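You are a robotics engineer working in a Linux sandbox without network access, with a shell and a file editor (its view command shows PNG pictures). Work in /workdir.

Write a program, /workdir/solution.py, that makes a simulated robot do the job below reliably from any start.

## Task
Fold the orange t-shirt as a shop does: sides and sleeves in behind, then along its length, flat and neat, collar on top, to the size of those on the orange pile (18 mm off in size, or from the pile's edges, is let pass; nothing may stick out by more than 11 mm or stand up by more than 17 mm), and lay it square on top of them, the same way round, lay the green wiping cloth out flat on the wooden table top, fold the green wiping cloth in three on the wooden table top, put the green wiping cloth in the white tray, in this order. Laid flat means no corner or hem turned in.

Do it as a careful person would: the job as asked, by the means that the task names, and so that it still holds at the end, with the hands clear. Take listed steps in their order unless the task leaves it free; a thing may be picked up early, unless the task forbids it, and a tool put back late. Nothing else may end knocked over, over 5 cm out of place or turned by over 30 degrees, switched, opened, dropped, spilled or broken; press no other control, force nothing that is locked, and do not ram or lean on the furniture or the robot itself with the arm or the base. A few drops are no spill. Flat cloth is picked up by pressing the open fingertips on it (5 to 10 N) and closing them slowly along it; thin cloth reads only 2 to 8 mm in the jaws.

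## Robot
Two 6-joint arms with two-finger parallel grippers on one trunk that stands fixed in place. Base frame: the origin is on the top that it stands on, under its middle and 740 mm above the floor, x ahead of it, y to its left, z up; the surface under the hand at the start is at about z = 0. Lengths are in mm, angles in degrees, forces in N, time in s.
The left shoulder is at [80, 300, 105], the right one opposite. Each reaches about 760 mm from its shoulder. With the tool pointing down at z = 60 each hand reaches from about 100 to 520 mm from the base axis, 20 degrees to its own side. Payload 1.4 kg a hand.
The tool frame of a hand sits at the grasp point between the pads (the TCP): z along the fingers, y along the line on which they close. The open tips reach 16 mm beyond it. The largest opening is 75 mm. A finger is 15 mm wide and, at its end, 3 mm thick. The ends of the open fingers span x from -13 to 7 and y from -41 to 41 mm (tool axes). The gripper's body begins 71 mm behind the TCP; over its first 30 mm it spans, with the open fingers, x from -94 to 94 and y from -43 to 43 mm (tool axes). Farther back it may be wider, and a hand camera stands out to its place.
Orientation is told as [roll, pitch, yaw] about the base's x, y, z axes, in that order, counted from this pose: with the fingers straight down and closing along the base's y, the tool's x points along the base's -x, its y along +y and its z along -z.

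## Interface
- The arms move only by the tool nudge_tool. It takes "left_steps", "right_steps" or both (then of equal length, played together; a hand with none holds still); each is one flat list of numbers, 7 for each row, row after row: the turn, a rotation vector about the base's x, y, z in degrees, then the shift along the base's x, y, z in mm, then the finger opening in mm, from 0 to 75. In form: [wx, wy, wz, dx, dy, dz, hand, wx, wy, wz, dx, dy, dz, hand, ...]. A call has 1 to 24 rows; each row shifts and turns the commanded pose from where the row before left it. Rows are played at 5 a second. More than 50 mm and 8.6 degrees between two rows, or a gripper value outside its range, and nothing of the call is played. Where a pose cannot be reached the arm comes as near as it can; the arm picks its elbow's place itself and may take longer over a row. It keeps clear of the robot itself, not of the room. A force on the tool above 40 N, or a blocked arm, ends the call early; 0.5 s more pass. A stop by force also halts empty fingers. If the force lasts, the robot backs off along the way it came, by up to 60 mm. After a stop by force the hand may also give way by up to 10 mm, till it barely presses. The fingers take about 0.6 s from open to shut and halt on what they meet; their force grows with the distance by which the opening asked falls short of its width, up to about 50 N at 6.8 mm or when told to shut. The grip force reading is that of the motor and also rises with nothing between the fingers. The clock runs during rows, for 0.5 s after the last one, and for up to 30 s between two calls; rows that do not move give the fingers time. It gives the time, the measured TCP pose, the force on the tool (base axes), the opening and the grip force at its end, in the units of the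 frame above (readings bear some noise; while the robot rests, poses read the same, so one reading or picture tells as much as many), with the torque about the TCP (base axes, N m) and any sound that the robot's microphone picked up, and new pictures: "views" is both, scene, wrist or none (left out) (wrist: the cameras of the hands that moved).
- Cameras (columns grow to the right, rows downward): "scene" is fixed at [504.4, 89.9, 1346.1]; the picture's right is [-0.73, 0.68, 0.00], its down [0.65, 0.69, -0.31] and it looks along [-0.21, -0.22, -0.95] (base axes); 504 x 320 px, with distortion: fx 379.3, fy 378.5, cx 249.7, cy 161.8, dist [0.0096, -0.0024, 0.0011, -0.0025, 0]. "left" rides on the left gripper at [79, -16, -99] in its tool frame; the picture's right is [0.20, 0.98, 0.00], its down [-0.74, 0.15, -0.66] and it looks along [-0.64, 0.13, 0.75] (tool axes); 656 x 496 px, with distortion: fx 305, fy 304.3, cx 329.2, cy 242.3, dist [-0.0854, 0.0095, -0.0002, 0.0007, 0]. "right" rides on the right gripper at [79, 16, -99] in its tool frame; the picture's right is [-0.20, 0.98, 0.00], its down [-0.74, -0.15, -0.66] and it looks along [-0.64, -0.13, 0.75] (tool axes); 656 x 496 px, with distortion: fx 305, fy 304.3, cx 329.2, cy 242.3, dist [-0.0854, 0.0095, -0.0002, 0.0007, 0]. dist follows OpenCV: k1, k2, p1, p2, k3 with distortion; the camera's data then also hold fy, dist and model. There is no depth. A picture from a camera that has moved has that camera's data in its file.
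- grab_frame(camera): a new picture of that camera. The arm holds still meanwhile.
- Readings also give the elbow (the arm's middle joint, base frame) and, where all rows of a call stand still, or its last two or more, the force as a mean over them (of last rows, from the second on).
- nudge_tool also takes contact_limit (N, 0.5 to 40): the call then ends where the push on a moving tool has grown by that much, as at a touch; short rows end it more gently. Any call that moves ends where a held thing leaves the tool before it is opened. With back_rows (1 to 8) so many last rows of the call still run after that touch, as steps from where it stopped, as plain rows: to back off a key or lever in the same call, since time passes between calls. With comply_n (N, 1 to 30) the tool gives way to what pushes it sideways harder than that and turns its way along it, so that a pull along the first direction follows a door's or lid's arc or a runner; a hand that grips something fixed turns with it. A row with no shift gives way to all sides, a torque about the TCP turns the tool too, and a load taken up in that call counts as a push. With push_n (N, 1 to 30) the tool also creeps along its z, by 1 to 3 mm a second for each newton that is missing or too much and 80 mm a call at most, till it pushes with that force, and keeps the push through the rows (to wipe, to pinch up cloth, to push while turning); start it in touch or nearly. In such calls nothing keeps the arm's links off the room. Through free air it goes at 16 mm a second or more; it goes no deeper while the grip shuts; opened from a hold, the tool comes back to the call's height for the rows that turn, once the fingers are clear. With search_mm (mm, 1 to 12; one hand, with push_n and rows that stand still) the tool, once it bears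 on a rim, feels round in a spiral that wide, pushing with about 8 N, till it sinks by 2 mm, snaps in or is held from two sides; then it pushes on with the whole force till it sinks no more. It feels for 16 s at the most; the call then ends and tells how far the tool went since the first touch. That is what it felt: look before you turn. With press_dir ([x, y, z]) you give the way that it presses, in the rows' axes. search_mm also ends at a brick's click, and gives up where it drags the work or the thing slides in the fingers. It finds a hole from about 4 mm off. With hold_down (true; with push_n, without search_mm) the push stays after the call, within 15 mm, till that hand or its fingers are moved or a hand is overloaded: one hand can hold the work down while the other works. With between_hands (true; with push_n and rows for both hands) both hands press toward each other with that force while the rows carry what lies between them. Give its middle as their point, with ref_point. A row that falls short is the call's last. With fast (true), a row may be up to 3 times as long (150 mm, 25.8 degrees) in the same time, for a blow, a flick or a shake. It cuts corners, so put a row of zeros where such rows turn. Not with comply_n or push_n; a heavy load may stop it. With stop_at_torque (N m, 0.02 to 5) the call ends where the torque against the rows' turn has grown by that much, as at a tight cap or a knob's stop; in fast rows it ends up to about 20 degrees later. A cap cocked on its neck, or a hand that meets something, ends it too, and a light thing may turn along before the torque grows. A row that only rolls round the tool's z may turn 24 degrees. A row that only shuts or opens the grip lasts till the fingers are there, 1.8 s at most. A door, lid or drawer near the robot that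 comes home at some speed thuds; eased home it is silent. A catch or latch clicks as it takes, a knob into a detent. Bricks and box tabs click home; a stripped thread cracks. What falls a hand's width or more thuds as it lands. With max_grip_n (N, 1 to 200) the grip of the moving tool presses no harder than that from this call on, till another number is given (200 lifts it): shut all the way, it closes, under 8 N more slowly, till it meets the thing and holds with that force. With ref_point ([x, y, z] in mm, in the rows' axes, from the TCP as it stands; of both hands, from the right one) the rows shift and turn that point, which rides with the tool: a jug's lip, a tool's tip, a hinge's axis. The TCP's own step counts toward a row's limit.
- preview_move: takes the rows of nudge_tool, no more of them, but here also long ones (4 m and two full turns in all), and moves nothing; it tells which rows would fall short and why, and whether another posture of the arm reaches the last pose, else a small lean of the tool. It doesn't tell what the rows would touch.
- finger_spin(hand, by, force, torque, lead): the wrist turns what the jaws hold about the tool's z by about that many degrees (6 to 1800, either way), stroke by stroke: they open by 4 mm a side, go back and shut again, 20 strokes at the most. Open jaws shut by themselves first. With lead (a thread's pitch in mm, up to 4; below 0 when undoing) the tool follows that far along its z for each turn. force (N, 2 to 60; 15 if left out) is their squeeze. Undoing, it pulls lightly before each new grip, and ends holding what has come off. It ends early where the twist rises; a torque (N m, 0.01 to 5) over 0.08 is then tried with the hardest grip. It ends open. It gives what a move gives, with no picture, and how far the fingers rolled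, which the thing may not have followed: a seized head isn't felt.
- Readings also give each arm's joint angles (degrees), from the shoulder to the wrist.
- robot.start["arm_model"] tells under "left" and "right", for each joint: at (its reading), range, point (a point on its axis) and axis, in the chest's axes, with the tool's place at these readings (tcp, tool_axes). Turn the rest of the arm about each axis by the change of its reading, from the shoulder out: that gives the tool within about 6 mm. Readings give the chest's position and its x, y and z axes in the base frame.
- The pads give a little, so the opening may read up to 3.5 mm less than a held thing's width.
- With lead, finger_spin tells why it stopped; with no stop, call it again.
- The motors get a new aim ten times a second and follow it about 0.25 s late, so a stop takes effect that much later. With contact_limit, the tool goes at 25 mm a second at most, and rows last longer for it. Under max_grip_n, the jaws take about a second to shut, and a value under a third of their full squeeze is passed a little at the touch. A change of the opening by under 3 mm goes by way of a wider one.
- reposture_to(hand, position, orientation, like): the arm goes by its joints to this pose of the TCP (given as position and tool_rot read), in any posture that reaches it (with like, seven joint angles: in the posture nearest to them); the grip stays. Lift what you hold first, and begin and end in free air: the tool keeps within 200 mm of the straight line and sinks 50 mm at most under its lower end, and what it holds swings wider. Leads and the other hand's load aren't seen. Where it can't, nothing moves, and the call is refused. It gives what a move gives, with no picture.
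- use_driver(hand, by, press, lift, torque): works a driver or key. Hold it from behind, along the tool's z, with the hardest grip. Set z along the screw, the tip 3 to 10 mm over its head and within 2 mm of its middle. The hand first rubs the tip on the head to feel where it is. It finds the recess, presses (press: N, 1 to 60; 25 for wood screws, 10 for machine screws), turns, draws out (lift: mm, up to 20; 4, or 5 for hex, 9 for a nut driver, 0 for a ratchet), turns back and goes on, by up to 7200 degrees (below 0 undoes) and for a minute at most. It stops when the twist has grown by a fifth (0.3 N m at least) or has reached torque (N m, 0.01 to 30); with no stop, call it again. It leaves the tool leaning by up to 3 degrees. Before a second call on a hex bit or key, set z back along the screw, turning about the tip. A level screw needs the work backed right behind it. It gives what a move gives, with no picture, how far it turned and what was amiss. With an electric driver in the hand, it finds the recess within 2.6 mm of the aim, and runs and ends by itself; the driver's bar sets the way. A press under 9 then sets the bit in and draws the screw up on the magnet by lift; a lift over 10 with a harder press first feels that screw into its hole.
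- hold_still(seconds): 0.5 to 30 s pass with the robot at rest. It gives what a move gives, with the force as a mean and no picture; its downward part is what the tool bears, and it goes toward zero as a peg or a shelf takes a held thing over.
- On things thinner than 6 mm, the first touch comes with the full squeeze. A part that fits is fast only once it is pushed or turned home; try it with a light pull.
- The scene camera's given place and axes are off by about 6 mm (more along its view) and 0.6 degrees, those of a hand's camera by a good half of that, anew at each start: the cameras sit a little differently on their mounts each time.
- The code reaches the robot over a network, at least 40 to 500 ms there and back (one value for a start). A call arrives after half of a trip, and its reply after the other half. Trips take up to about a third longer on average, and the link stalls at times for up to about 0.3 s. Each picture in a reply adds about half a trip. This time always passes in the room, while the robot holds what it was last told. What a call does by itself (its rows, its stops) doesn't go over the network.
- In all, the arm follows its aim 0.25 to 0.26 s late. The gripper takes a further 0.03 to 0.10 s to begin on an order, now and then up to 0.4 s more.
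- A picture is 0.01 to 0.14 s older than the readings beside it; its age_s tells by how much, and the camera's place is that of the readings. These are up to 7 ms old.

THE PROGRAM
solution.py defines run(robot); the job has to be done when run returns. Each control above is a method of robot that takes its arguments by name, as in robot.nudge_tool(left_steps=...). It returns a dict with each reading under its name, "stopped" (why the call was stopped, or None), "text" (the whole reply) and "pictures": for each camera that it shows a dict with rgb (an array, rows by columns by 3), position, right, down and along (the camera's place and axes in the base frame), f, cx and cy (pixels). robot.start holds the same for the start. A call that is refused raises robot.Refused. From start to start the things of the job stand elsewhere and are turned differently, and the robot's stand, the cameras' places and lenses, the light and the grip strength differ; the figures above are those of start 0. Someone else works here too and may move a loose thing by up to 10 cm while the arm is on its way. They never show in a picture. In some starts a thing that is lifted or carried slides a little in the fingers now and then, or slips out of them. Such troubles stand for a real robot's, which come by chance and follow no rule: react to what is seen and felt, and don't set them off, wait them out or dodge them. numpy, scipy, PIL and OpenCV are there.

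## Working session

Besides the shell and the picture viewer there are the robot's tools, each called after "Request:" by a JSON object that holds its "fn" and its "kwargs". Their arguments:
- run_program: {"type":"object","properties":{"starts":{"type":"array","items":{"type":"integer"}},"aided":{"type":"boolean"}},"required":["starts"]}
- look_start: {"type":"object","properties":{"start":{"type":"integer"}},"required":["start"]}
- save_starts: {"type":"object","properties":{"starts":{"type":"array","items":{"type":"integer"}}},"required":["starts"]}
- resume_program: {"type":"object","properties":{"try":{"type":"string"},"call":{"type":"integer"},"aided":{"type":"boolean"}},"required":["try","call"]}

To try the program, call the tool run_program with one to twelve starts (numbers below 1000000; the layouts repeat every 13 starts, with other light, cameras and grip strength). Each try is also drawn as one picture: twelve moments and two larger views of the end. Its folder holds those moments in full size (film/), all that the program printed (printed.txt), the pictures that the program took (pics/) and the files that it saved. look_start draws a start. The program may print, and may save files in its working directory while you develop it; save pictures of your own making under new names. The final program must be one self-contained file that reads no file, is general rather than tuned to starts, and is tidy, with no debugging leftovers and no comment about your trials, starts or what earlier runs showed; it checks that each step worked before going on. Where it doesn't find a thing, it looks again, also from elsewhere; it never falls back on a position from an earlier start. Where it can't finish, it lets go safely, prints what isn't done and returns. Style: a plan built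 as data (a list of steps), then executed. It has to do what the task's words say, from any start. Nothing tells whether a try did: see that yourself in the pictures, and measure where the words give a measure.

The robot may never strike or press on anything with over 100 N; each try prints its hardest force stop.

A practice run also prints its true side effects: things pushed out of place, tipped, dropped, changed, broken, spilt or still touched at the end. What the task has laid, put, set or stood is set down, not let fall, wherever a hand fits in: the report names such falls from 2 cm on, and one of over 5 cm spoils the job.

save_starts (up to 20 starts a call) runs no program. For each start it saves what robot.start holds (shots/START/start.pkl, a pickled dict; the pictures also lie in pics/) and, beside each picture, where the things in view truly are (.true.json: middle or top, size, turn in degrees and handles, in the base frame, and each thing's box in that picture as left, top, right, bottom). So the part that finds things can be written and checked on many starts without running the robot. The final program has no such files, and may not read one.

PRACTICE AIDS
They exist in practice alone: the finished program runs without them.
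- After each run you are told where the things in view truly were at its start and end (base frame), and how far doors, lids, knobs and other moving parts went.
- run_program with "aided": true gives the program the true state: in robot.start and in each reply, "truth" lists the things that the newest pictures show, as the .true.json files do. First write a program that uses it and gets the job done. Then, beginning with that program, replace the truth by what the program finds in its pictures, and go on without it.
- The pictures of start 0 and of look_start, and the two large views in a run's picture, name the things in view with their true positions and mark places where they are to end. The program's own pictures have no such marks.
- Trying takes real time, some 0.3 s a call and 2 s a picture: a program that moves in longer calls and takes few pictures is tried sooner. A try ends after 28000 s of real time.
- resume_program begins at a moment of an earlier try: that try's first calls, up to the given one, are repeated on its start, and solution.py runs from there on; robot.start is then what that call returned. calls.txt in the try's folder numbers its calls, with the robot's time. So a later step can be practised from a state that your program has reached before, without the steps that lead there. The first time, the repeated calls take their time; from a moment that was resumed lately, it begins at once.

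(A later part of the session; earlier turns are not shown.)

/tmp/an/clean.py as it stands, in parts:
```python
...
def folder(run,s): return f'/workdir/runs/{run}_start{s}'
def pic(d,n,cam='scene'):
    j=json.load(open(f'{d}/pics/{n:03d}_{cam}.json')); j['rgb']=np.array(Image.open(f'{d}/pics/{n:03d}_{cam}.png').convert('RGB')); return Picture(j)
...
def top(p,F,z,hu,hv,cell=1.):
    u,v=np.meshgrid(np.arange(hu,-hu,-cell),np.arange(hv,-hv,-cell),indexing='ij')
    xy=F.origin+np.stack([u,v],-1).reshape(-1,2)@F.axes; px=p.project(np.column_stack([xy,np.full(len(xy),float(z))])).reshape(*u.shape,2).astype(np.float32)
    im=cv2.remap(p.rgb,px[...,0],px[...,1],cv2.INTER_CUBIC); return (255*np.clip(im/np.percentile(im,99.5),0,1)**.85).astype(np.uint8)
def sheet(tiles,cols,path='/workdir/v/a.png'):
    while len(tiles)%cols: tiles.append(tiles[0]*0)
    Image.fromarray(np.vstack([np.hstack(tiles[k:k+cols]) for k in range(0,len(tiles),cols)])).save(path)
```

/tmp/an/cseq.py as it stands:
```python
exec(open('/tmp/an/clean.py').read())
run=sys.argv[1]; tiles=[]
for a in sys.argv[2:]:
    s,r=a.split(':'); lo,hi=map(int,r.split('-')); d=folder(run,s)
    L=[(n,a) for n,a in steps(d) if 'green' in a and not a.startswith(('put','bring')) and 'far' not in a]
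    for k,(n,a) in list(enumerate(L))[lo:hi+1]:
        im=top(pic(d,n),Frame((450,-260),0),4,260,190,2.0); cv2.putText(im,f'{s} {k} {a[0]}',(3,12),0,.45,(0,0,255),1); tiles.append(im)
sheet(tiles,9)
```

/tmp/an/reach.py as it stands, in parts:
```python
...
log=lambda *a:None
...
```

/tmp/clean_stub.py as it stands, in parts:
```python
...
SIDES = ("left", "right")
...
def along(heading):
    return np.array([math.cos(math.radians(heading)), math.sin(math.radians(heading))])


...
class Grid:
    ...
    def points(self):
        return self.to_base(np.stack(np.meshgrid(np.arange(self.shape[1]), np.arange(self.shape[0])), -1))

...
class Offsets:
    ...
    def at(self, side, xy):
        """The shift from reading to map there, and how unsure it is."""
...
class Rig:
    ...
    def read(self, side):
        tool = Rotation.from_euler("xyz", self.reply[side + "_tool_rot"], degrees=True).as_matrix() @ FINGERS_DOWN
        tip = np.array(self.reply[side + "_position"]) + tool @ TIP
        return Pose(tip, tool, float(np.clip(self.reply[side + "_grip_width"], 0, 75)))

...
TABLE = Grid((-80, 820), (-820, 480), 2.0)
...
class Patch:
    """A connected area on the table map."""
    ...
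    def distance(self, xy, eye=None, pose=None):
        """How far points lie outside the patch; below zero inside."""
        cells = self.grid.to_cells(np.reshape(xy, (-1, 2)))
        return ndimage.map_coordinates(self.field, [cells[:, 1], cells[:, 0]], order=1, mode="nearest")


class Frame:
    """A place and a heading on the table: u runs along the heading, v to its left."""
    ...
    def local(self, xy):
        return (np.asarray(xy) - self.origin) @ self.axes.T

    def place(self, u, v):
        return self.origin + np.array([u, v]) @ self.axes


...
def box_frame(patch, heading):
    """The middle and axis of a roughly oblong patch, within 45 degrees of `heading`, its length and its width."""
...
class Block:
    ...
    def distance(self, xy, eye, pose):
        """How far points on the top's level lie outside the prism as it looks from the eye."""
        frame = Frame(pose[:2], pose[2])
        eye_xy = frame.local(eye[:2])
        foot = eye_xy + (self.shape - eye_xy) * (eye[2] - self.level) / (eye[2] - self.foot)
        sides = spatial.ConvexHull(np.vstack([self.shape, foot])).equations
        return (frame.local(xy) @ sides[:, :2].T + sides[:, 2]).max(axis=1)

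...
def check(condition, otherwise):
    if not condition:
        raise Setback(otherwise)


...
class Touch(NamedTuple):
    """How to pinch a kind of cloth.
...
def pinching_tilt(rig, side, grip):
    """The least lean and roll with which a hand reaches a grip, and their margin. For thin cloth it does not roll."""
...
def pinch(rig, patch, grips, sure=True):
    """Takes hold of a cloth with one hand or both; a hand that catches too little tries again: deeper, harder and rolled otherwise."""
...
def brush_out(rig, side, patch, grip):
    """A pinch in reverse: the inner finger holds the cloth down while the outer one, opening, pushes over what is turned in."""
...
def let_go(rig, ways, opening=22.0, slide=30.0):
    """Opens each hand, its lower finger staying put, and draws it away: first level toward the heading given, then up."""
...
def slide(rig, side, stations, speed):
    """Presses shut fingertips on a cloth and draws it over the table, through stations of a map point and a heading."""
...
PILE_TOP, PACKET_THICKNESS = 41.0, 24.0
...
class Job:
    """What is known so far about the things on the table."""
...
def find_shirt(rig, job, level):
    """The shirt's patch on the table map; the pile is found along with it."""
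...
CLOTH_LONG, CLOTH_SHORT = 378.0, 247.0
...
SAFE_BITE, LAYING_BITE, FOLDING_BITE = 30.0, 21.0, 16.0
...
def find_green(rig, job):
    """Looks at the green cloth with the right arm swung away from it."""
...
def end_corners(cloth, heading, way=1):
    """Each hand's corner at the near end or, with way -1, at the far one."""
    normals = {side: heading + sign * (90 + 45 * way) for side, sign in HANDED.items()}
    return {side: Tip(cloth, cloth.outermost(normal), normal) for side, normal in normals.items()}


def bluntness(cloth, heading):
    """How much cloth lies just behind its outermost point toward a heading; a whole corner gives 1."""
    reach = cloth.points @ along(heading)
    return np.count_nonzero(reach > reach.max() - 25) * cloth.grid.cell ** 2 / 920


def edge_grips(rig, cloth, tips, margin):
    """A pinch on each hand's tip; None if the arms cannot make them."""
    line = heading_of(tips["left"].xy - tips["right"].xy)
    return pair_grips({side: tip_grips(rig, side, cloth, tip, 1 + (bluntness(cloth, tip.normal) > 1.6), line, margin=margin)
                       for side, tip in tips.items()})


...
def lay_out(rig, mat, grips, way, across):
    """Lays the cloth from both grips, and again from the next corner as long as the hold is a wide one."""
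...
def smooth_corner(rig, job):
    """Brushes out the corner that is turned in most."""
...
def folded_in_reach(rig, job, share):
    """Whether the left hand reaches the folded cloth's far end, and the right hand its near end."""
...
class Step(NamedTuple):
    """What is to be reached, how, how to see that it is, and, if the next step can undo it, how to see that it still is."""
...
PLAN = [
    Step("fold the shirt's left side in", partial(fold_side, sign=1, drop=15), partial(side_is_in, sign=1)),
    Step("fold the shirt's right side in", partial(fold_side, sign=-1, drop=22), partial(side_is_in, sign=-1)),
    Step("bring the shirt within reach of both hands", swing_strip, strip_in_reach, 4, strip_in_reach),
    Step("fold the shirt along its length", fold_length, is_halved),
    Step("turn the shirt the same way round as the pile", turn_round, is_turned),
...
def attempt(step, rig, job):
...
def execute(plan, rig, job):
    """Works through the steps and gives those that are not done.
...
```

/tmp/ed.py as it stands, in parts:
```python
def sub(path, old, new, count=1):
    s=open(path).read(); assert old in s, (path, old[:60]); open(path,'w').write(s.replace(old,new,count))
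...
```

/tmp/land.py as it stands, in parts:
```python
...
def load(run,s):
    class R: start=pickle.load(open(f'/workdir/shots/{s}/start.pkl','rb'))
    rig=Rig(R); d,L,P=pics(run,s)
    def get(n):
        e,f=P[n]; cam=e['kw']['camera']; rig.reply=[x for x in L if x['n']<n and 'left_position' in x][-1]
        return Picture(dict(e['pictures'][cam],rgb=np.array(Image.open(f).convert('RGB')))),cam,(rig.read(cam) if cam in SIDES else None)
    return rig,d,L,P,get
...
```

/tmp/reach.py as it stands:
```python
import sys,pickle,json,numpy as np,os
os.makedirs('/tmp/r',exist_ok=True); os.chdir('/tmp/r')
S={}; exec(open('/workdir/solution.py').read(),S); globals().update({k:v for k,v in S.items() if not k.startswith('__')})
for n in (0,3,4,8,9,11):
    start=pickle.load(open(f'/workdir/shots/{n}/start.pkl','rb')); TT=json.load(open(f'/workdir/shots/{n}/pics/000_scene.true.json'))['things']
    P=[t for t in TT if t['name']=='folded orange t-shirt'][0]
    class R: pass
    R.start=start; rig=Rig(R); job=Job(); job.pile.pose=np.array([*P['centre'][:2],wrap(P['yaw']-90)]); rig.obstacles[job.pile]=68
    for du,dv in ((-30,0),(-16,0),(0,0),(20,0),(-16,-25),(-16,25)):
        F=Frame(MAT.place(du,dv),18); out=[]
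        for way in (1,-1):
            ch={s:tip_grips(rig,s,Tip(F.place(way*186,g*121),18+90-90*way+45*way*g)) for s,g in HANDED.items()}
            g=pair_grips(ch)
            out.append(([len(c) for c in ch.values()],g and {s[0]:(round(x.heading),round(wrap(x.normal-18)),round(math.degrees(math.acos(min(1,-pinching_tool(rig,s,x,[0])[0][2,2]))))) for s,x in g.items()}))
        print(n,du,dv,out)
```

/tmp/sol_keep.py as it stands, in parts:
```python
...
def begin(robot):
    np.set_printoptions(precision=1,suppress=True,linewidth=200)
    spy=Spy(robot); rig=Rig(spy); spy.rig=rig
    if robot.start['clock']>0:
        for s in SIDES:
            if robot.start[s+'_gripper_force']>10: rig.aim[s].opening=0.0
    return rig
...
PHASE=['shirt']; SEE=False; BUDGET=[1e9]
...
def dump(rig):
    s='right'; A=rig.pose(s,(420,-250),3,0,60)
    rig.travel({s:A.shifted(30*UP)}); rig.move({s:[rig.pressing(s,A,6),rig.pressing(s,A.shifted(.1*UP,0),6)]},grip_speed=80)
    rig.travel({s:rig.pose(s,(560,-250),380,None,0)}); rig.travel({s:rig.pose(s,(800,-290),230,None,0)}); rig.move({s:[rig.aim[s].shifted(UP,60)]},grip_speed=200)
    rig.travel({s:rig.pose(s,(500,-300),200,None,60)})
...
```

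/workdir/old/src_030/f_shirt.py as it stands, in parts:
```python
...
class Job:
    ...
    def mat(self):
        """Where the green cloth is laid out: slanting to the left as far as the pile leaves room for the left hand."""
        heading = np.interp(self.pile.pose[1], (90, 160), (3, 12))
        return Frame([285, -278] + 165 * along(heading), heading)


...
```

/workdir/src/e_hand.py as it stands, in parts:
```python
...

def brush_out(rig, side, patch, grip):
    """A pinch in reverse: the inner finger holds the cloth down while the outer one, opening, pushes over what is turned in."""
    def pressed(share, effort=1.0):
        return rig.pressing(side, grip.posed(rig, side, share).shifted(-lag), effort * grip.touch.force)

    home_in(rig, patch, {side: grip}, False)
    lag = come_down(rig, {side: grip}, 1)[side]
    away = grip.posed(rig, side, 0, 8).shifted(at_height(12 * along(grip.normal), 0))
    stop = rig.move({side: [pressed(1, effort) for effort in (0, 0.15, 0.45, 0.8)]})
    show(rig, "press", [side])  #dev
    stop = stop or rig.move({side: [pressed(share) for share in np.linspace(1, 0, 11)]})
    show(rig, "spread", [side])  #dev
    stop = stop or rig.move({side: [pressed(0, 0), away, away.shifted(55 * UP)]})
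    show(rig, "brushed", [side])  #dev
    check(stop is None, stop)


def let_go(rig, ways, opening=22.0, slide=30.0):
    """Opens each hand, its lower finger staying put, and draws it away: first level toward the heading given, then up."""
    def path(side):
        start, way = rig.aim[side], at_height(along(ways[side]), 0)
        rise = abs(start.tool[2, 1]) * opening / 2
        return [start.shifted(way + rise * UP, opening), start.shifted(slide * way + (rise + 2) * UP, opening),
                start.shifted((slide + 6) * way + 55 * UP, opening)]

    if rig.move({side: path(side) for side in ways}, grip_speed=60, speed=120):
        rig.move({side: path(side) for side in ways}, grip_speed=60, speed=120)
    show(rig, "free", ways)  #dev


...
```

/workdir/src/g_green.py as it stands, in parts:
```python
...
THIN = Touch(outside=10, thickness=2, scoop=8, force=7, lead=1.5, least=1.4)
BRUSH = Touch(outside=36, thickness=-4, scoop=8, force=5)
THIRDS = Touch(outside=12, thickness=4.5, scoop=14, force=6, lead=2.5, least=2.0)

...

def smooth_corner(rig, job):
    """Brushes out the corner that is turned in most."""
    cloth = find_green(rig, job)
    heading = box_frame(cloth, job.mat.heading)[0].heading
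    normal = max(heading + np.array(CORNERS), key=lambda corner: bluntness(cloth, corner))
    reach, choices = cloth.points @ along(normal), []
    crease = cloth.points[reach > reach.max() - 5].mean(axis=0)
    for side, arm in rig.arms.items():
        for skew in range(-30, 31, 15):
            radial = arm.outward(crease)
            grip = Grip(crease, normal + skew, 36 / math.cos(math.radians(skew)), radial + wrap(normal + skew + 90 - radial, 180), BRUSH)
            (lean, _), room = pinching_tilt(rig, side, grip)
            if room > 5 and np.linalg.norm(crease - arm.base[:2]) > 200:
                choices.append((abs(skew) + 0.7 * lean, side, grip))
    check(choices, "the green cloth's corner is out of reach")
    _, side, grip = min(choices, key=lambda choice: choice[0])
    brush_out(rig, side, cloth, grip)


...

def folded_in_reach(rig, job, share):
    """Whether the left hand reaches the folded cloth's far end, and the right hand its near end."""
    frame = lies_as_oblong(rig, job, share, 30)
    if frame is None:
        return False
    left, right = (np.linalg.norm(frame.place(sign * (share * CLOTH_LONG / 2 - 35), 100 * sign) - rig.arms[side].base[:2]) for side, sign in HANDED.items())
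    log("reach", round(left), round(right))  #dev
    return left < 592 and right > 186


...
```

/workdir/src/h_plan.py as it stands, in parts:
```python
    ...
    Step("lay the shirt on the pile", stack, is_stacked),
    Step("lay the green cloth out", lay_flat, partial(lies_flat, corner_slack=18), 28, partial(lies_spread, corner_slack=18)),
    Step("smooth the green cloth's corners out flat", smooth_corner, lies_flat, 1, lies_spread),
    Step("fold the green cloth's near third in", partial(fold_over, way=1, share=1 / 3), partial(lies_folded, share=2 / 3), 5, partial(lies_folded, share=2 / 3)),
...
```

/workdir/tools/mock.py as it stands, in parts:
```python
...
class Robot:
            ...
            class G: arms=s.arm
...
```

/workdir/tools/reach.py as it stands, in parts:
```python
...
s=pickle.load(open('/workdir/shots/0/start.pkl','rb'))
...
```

View /workdir/v/a.png

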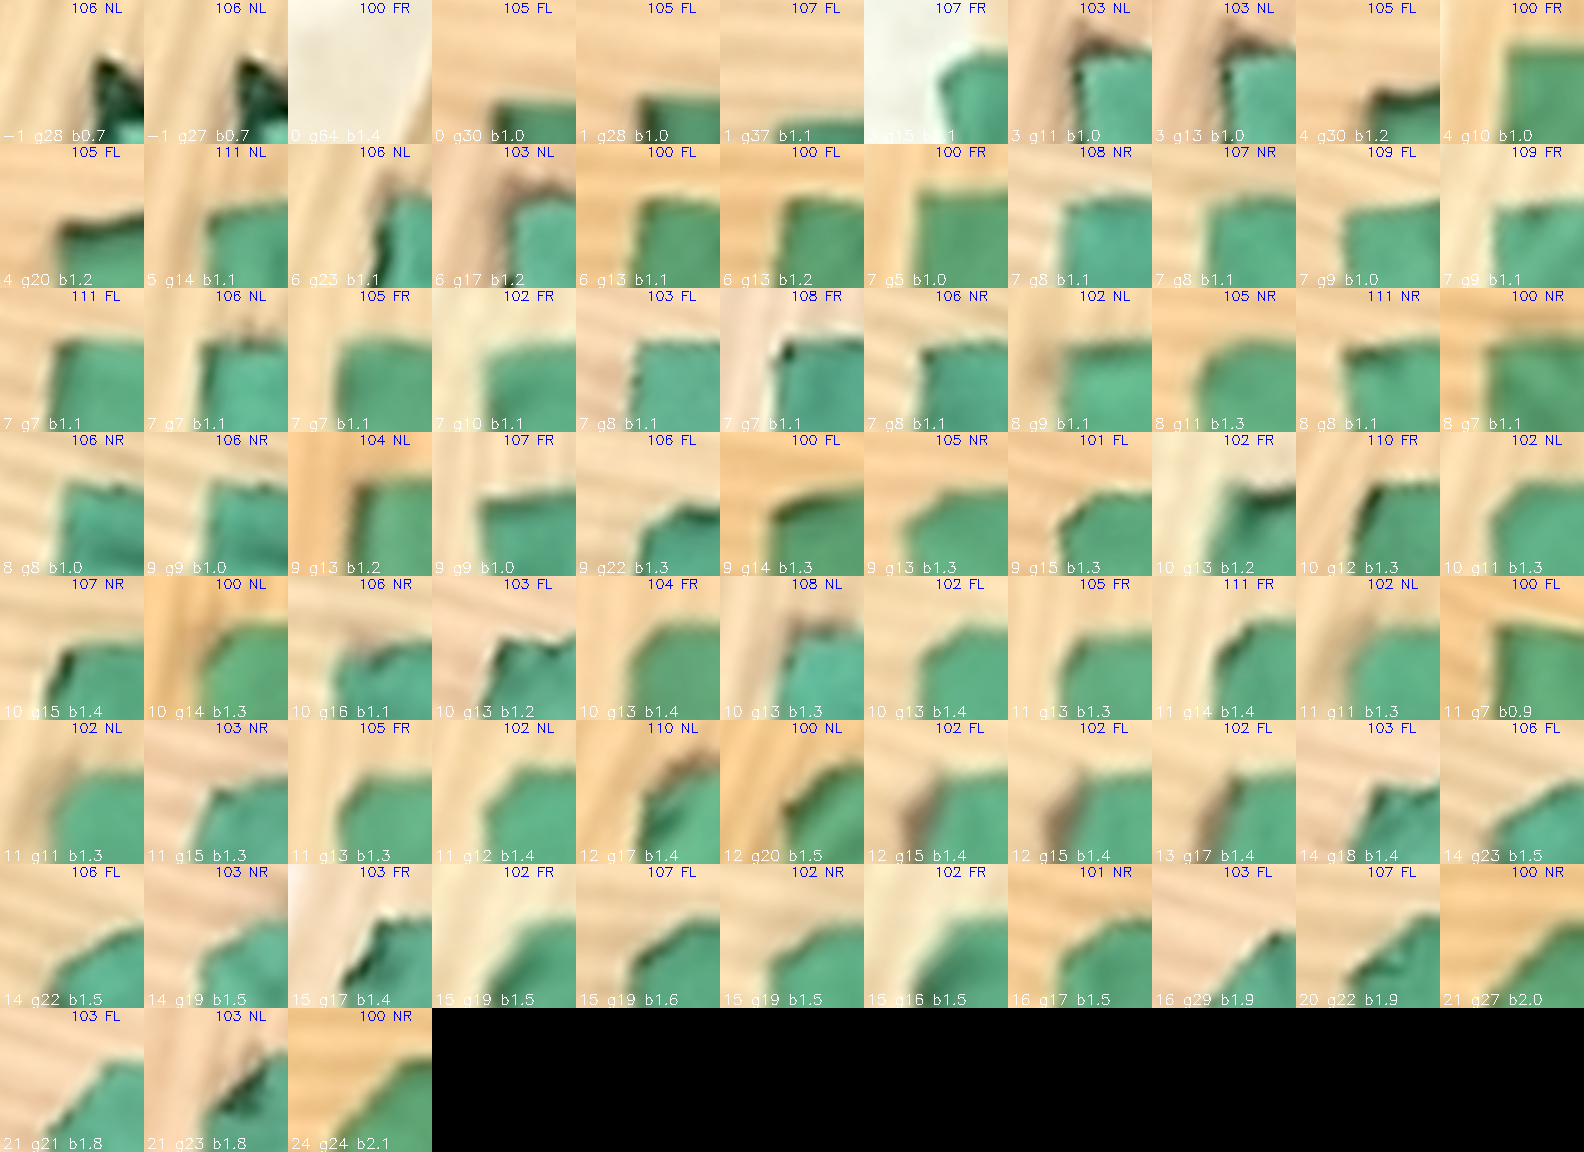

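```bash
cd /workdir && cat /tmp/an/reach.py | head -30; cat tools/mk.sh; cat /tmp/ed.py; cat > /tmp/e1.py <<'EOF'
exec(open('/tmp/ed.py').read())
def cut(path,a,b,new=''):
    t=open(path).read(); i=t.index(a); j=t.index(b,i); open(path,'w').write(t[:i]+new+t[j:])
sub(g,'BRUSH = Touch(outside=36, thickness=-4, scoop=8, force=5)\n','')
cut(e,'def brush_out(','def let_go(')
cut(g,'def smooth_corner(','def folded_in_reach(','''def corner_gaps(cloth, frame, length, width):
    """How far the worse corner is turned in at the near end (1) and at the far one (-1)."""
    return {way: max(max(cloth.distance(frame.place(-way * length / 2, sign * width / 2))[0],
                         25 * bluntness(cloth, frame.heading + sign * (90 + 45 * way)) - 21) for sign in (1, -1)) for way in (1, -1)}


def lay_corners(rig, job):
    """Lays the open cloth toward the robot again, from the end with the worse corner: the pull and the release straighten it.

    The far end is first pushed within reach, and the cloth rises in a soft ruck before it.
    """
    cloth = find_green(rig, job)
    frame, length, width = box_frame(cloth, job.mat.heading)
    gaps = corner_gaps(cloth, frame, length, width)
    way = max(gaps, key=gaps.get)
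    log("END", way, {k: round(v) for k, v in gaps.items()})  #dev
    if way < 0:
        start, push = frame.place(length / 2 - 75, 10), job.mat.place(62, 35) - frame.place(length / 2, 0)
        slide(rig, "right", [(start + push * t, frame.heading) for t in np.linspace(0, 1, 7)], 150)
        cloth = find_green(rig, job)
    grips = edge_grips(rig, cloth, end_corners(cloth, frame.heading, way), LAYING_BITE)
    check(grips, "the green cloth's corners are out of reach")
    job.lays, job.smoothings = [-1], job.smoothings + 1
    pinch(rig, cloth, grips, False)
    lay_out(rig, job.mat, grips, -1, SIDES)


def lies_as_oblong(rig, job, share, slack=30, corner_gap=38):
    """The cloth's frame if it lies along the mat with whole corners, its full width and a share of its length; else None."""
    cloth = find_green(rig, job)
    frame, length, width = box_frame(cloth, job.mat.heading)
    flaws = (abs(length * CLOTH_SHORT / width - CLOTH_LONG * share) + 3, abs(width - CLOTH_SHORT), 250 * (1 - cloth.area / length / width))
    log("oblong", round(share, 2), slack, corner_gap, job.mat.local(frame.origin), round(frame.heading), round(length), round(width), np.array(flaws), {k: round(v) for k, v in corner_gaps(cloth, frame, length, width).items()})  #dev
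    return frame if max(flaws) < slack and max(corner_gaps(cloth, frame, length, width).values()) < corner_gap else None


def lies_spread(rig, job, corner_gap, slack=26):
    """Whether the cloth lies open on the mat, where both hands can fold it."""
    frame = lies_as_oblong(rig, job, 1, slack, corner_gap)
    return (frame is not None and abs(frame.heading - job.mat.heading) < 8 + slack
            and np.all(np.abs(job.mat.local(frame.origin) - [-15, 15]) < np.array([26, 42]) + slack))


def lies_flat(rig, job, corner_gap=14.5):
    """Whether the cloth lies spread at its full size. The more often it has been laid, the more is let pass."""
    leeway = np.interp(job.smoothings, (7, 13), (0, 1))
    return lies_spread(rig, job, corner_gap + 12 * leeway, 13 + 7 * leeway)


def lies_folded(rig, job, share):
    return lies_as_oblong(rig, job, share) is not None


''')
sub(g,'frame = lies_as_oblong(rig, job, share, 30)','frame = lies_as_oblong(rig, job, share)')
sub(h,'''lay_flat, partial(lies_flat, corner_slack=18), 28, partial(lies_spread, corner_slack=18)),''','''lay_flat, partial(lies_flat, corner_gap=34), 28, partial(lies_spread, corner_gap=40)),''')
sub(h,'''Step("smooth the green cloth's corners out flat", smooth_corner, lies_flat, 1, lies_spread),''','''Step("lay the green cloth's corners out flat", lay_corners, lies_flat, 5, partial(lies_spread, corner_gap=34)),''')
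EOF
python3 /tmp/e1.py
cat > src/e21.py <<'EOF'


def run(robot):
    rig=begin(robot); job=Job(); BUDGET[0]=1170
    find_shirt(rig,job,3); dump(rig); rig.obstacles[job.pile]=PILE_TOP+40
    PHASE[0]='green'; log('ROUND',0)
    try:
        for n in range(20):
            left=execute(PLAN[6:8],rig,job); log('LEFT',[s.aim for s in left],'smoothings',job.smoothings)
            job.smoothings=0; job.lays=[-1]
            if os.getcwd()=='/tmp/mock':
                global corner_gaps
                keep=corner_gaps; corner_gaps=lambda *a:{1:0,-1:20}; attempt(PLAN[7],rig,job); corner_gaps=keep; return
            attempt(PLAN[6],rig,job)
    except TimeUp: log('TIMEUP')
    raise RuntimeError('end of the practice on the green cloth')
EOF
python3 /tmp/an/cseq.py 039 106:320-505
```

```text
exec(open('/tmp/land.py').read().split("if __name__")[0])
for f in 'f_shirt g_green'.split(): exec(open(f'/workdir/src/{f}.py').read())
import ast
log=lambda *a:None
def cases(run,starts):
    for s in starts:
        rig,d,L,P,get=load(run,s); T=open(d+'/log.txt').read().splitlines()
        for i,l in enumerate(T):
            if l.startswith('next'):
                n=int(T[i-1].split()[1]); v=[float(x) for x in re.findall(r'-?[\d.]+',l)]
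                e=[x for x in L if x['n']==n][0]
                for sd in SIDES: rig.aim[sd]=Pose(*e['aim'][sd])
                yield s,n,rig,get,np.array(v[:2]),v[2],np.array(v[3:]),any('corner is out' in x for x in T[i:i+3]),ast.literal_eval(T[i-1][T[i-1].index('{'):])
if __name__=='__main__':
  for s,n,rig,get,held,sp,other,bad,T in cases('024',[2,3,5,6,8,9,10]):
    if not bad: continue
    pic=get(n)[0]; cloth=green_in(pic); tip=free_corner(pic,cloth,held,other)
    R=tip_grips(rig,'right',cloth,tip,1,heading_of(held-tip.xy))
    a=rig.aim['left']; sk=rig.skeleton('left',a)
    gaps=[(round(g.heading),round(spatial.distance.cdist(sk,k).min())) for c,g,k in R]
    best=[]
    for h in range(-140,70,20):
        p=rig.tilted('left',a.tip[:2],a.tip[2],tool_axes(h),0); sk=rig.skeleton('left',p)
        best.append(round(max([spatial.distance.cdist(sk,k).min() for c,g,k in R],default=0)))
    print(s,n,tip.xy.round(),len(R),'lefthead',round(heading_of(a.tool[:,1])-90),sorted(gaps,key=lambda g:-g[1])[:3],best)
#!/bin/bash
# mk.sh starts... : build, then mock
cd /workdir; tools/build.sh a_kin.py b_cam.py c_rig.py d_see.py e_hand.py f_shirt.py g_green.py h_plan.py dev.py ${DRV:-e17.py}
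cp solution.py /tmp/sol_keep.py; sed -i -E 's/corner_slack=18\), 28,/corner_slack=18), 5,/' solution.py
for s in "$@"; do timeout 280 python3 tools/mock.py $s 2>&1 | tail -5; grep -E "${PAT:-!!|SETBACK|LEFT}" /tmp/mock/log.txt | grep -v "{'lowleft': [-0-9]*}" | cut -c1-230 | head -${N:-24}; done
cp /tmp/sol_keep.py solution.py
def sub(path, old, new, count=1):
    s=open(path).read(); assert old in s, (path, old[:60]); open(path,'w').write(s.replace(old,new,count))
def cut(path, a, b, new):
    s=open(path).read(); i=s.index(a); j=s.index(b,i) if b else len(s); open(path,'w').write(s[:i]+new+s[j:])
c,e,f,g,h,d=('/workdir/src/'+n+'.py' for n in 'c_rig e_hand f_shirt g_green h_plan dev'.split()); m='/workdir/tools/mock.py'
Traceback (most recent call last):
  File "/tmp/an/cseq.py", line 8, in <module>
    sheet(tiles,9)
    ~~~~~^^^^^^^^^
  File "<string>", line 28, in sheet
    return _nx.concatenate(arrs, 0, dtype=dtype, casting=casting)
           ~~~~~~~~~~~~~~~^^^^^^^^^^^^^^^^^^^^^^^^^^^^^^^^^^^^^^^
ValueError: need at least one array to concatenate
```

View /workdir/v/a.png

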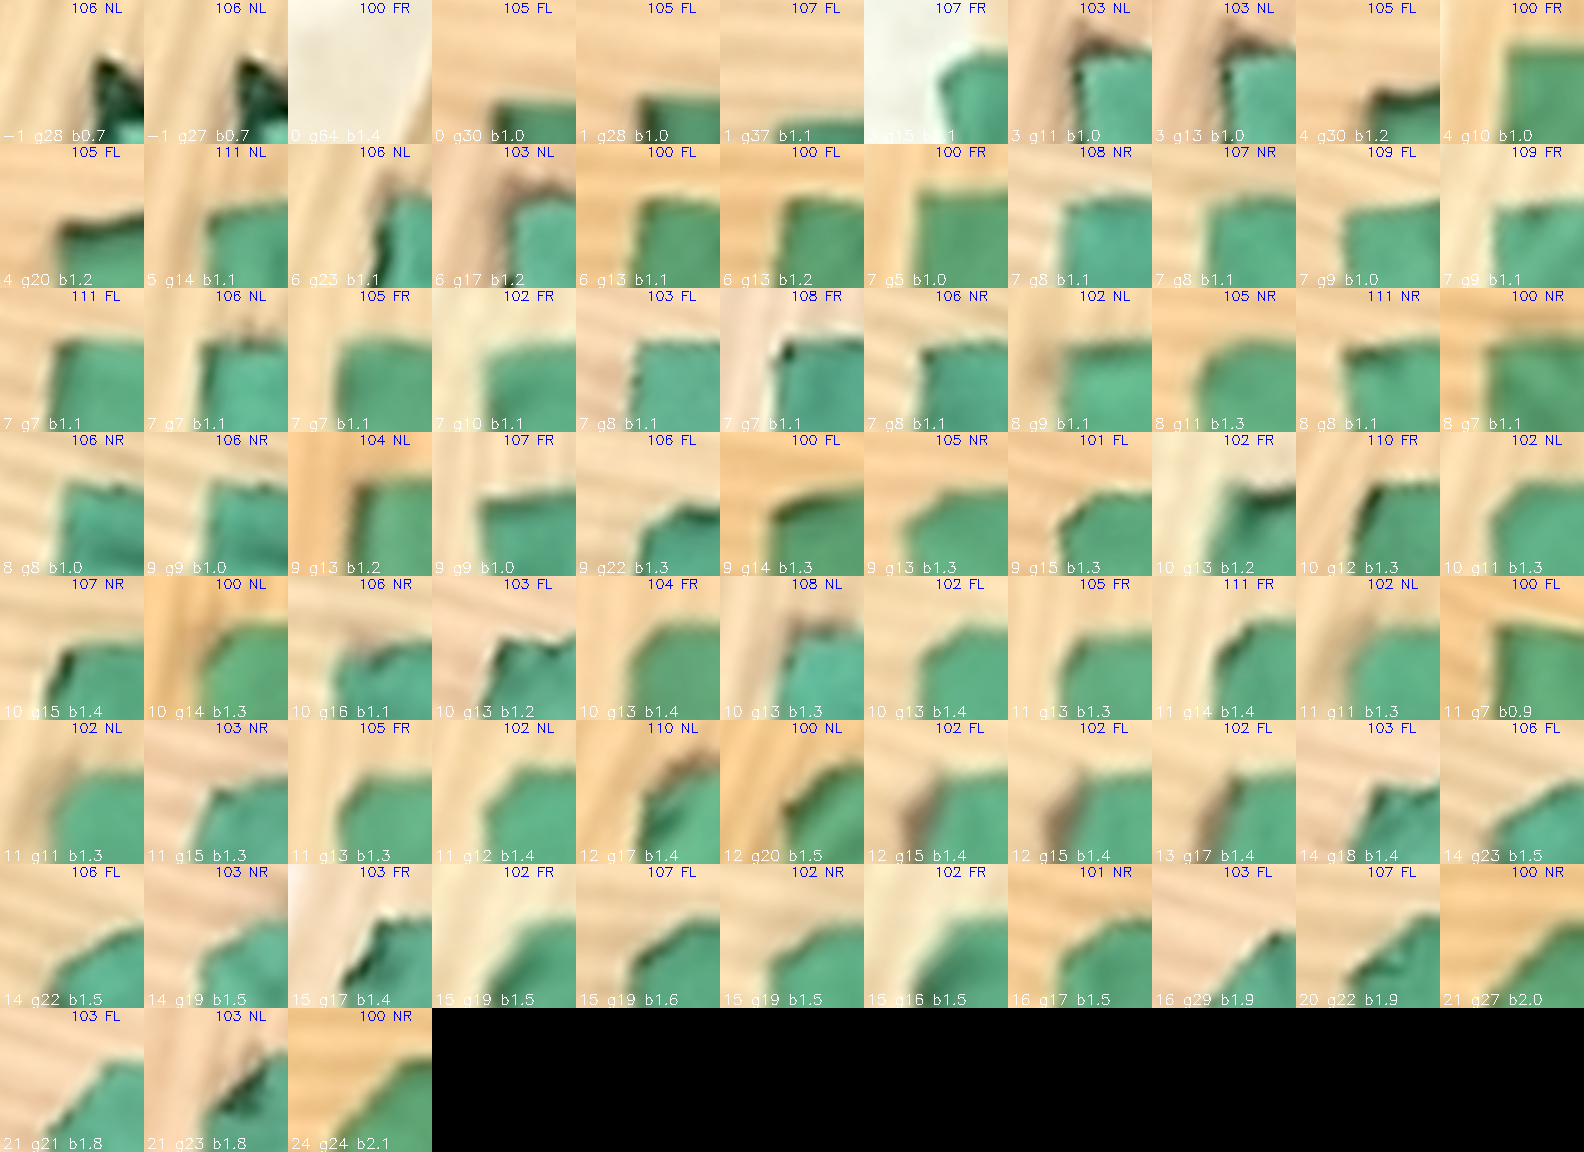

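```bash
cd /workdir && cat > /tmp/an/q.py <<'EOF'
exec(open('/tmp/an/clean.py').read())
d=folder('039',106); tiles=[]
for n in (322,338,353,381,407,422,439,466,482,502):
    p=pic(d,n); im=top(p,Frame((455,-240),8),3,260,170).copy(); cv2.putText(im,str(n),(2,20),0,.6,(0,0,255),2); tiles.append(im)
sheet(tiles,5)
EOF
cat > /tmp/an/r3.py <<'EOF'
exec(open('/tmp/land.py').read().split("if __name__")[0])
for f in 'f_shirt g_green'.split(): exec(open(f'/workdir/src/{f}.py').read())
log=lambda *a:None
rig,d,L,P,get=load('038',54)
xy=TABLE.points()
for hd in (3,12):
  middle=[285,-278]+165*along(hd); mat=Frame(middle+np.mean([rig.offsets.at(s,middle)[0] for s in SIDES],axis=0),hd)
  for u,v in ((50,35),(75,35),(100,35),(125,35),(100,10)):
    loc=mat.local(xy.reshape(-1,2)); M=((loc[:,0]<u)&(loc[:,0]>u-280)&(abs(loc[:,1]-v)<124)).reshape(TABLE.shape)
    c=Patch(M,'green',3); G=edge_grips(rig,c,end_corners(c,hd,-1),21)
    print(hd,u,v,G and {s:(round(x.heading),round(x.normal),pinching_tilt(rig,s,x)[0],x.bite) for s,x in G.items()})
EOF
(python3 /tmp/an/q.py; timeout 100 python3 /tmp/an/r3.py) & sed -i 's/corner_slack=18\\), 28,\/corner_slack=18), 5,/corner_gap=34\\), 28,\/corner_gap=34), 2,/' tools/mk.sh; grep sed tools/mk.sh; DRV=e21.py PAT='!!|SETBACK|LEFT|END|STEP|way' timeout 100 tools/mk.sh 9; wait
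```

```text
cp solution.py /tmp/sol_keep.py; sed -i -E 's/corner_gap=34\), 28,/corner_gap=34), 2,/' solution.py
built
At 13 s: lay the green cloth out
At 79 s: lay the green cloth out
At 104 s: lay the green cloth's corners out flat
  setback: the green cloth's corners are out of reach
clock 120.0 cpu 3.4034740699999997
STEP lay the green cloth out call 10 t 13.4
way 1 across []
STEP lay the green cloth out call 53 t 79.00000000000001
way 1 across ['left', 'right']
   !! {'raised': [623.0, -106.0, 57.0]}
LEFT ['lay the green cloth out', "lay the green cloth's corners out flat"] smoothings 0
STEP lay the green cloth's corners out flat call 67 t 104.10000000000001
END -1 {1: 0, -1: 20}
SETBACK the green cloth's corners are out of reach
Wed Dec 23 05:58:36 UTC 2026Traceback (most recent call last):
  File "/tmp/an/r3.py", line 4, in <module>
    rig,d,L,P,get=load('038',54)
                  ~~~~^^^^^^^^^^
  File "<string>", line 8, in load
  File "<string>", line 8, in R
FileNotFoundError: [Errno 2] No such file or directory: '/workdir/shots/54/start.pkl'
```

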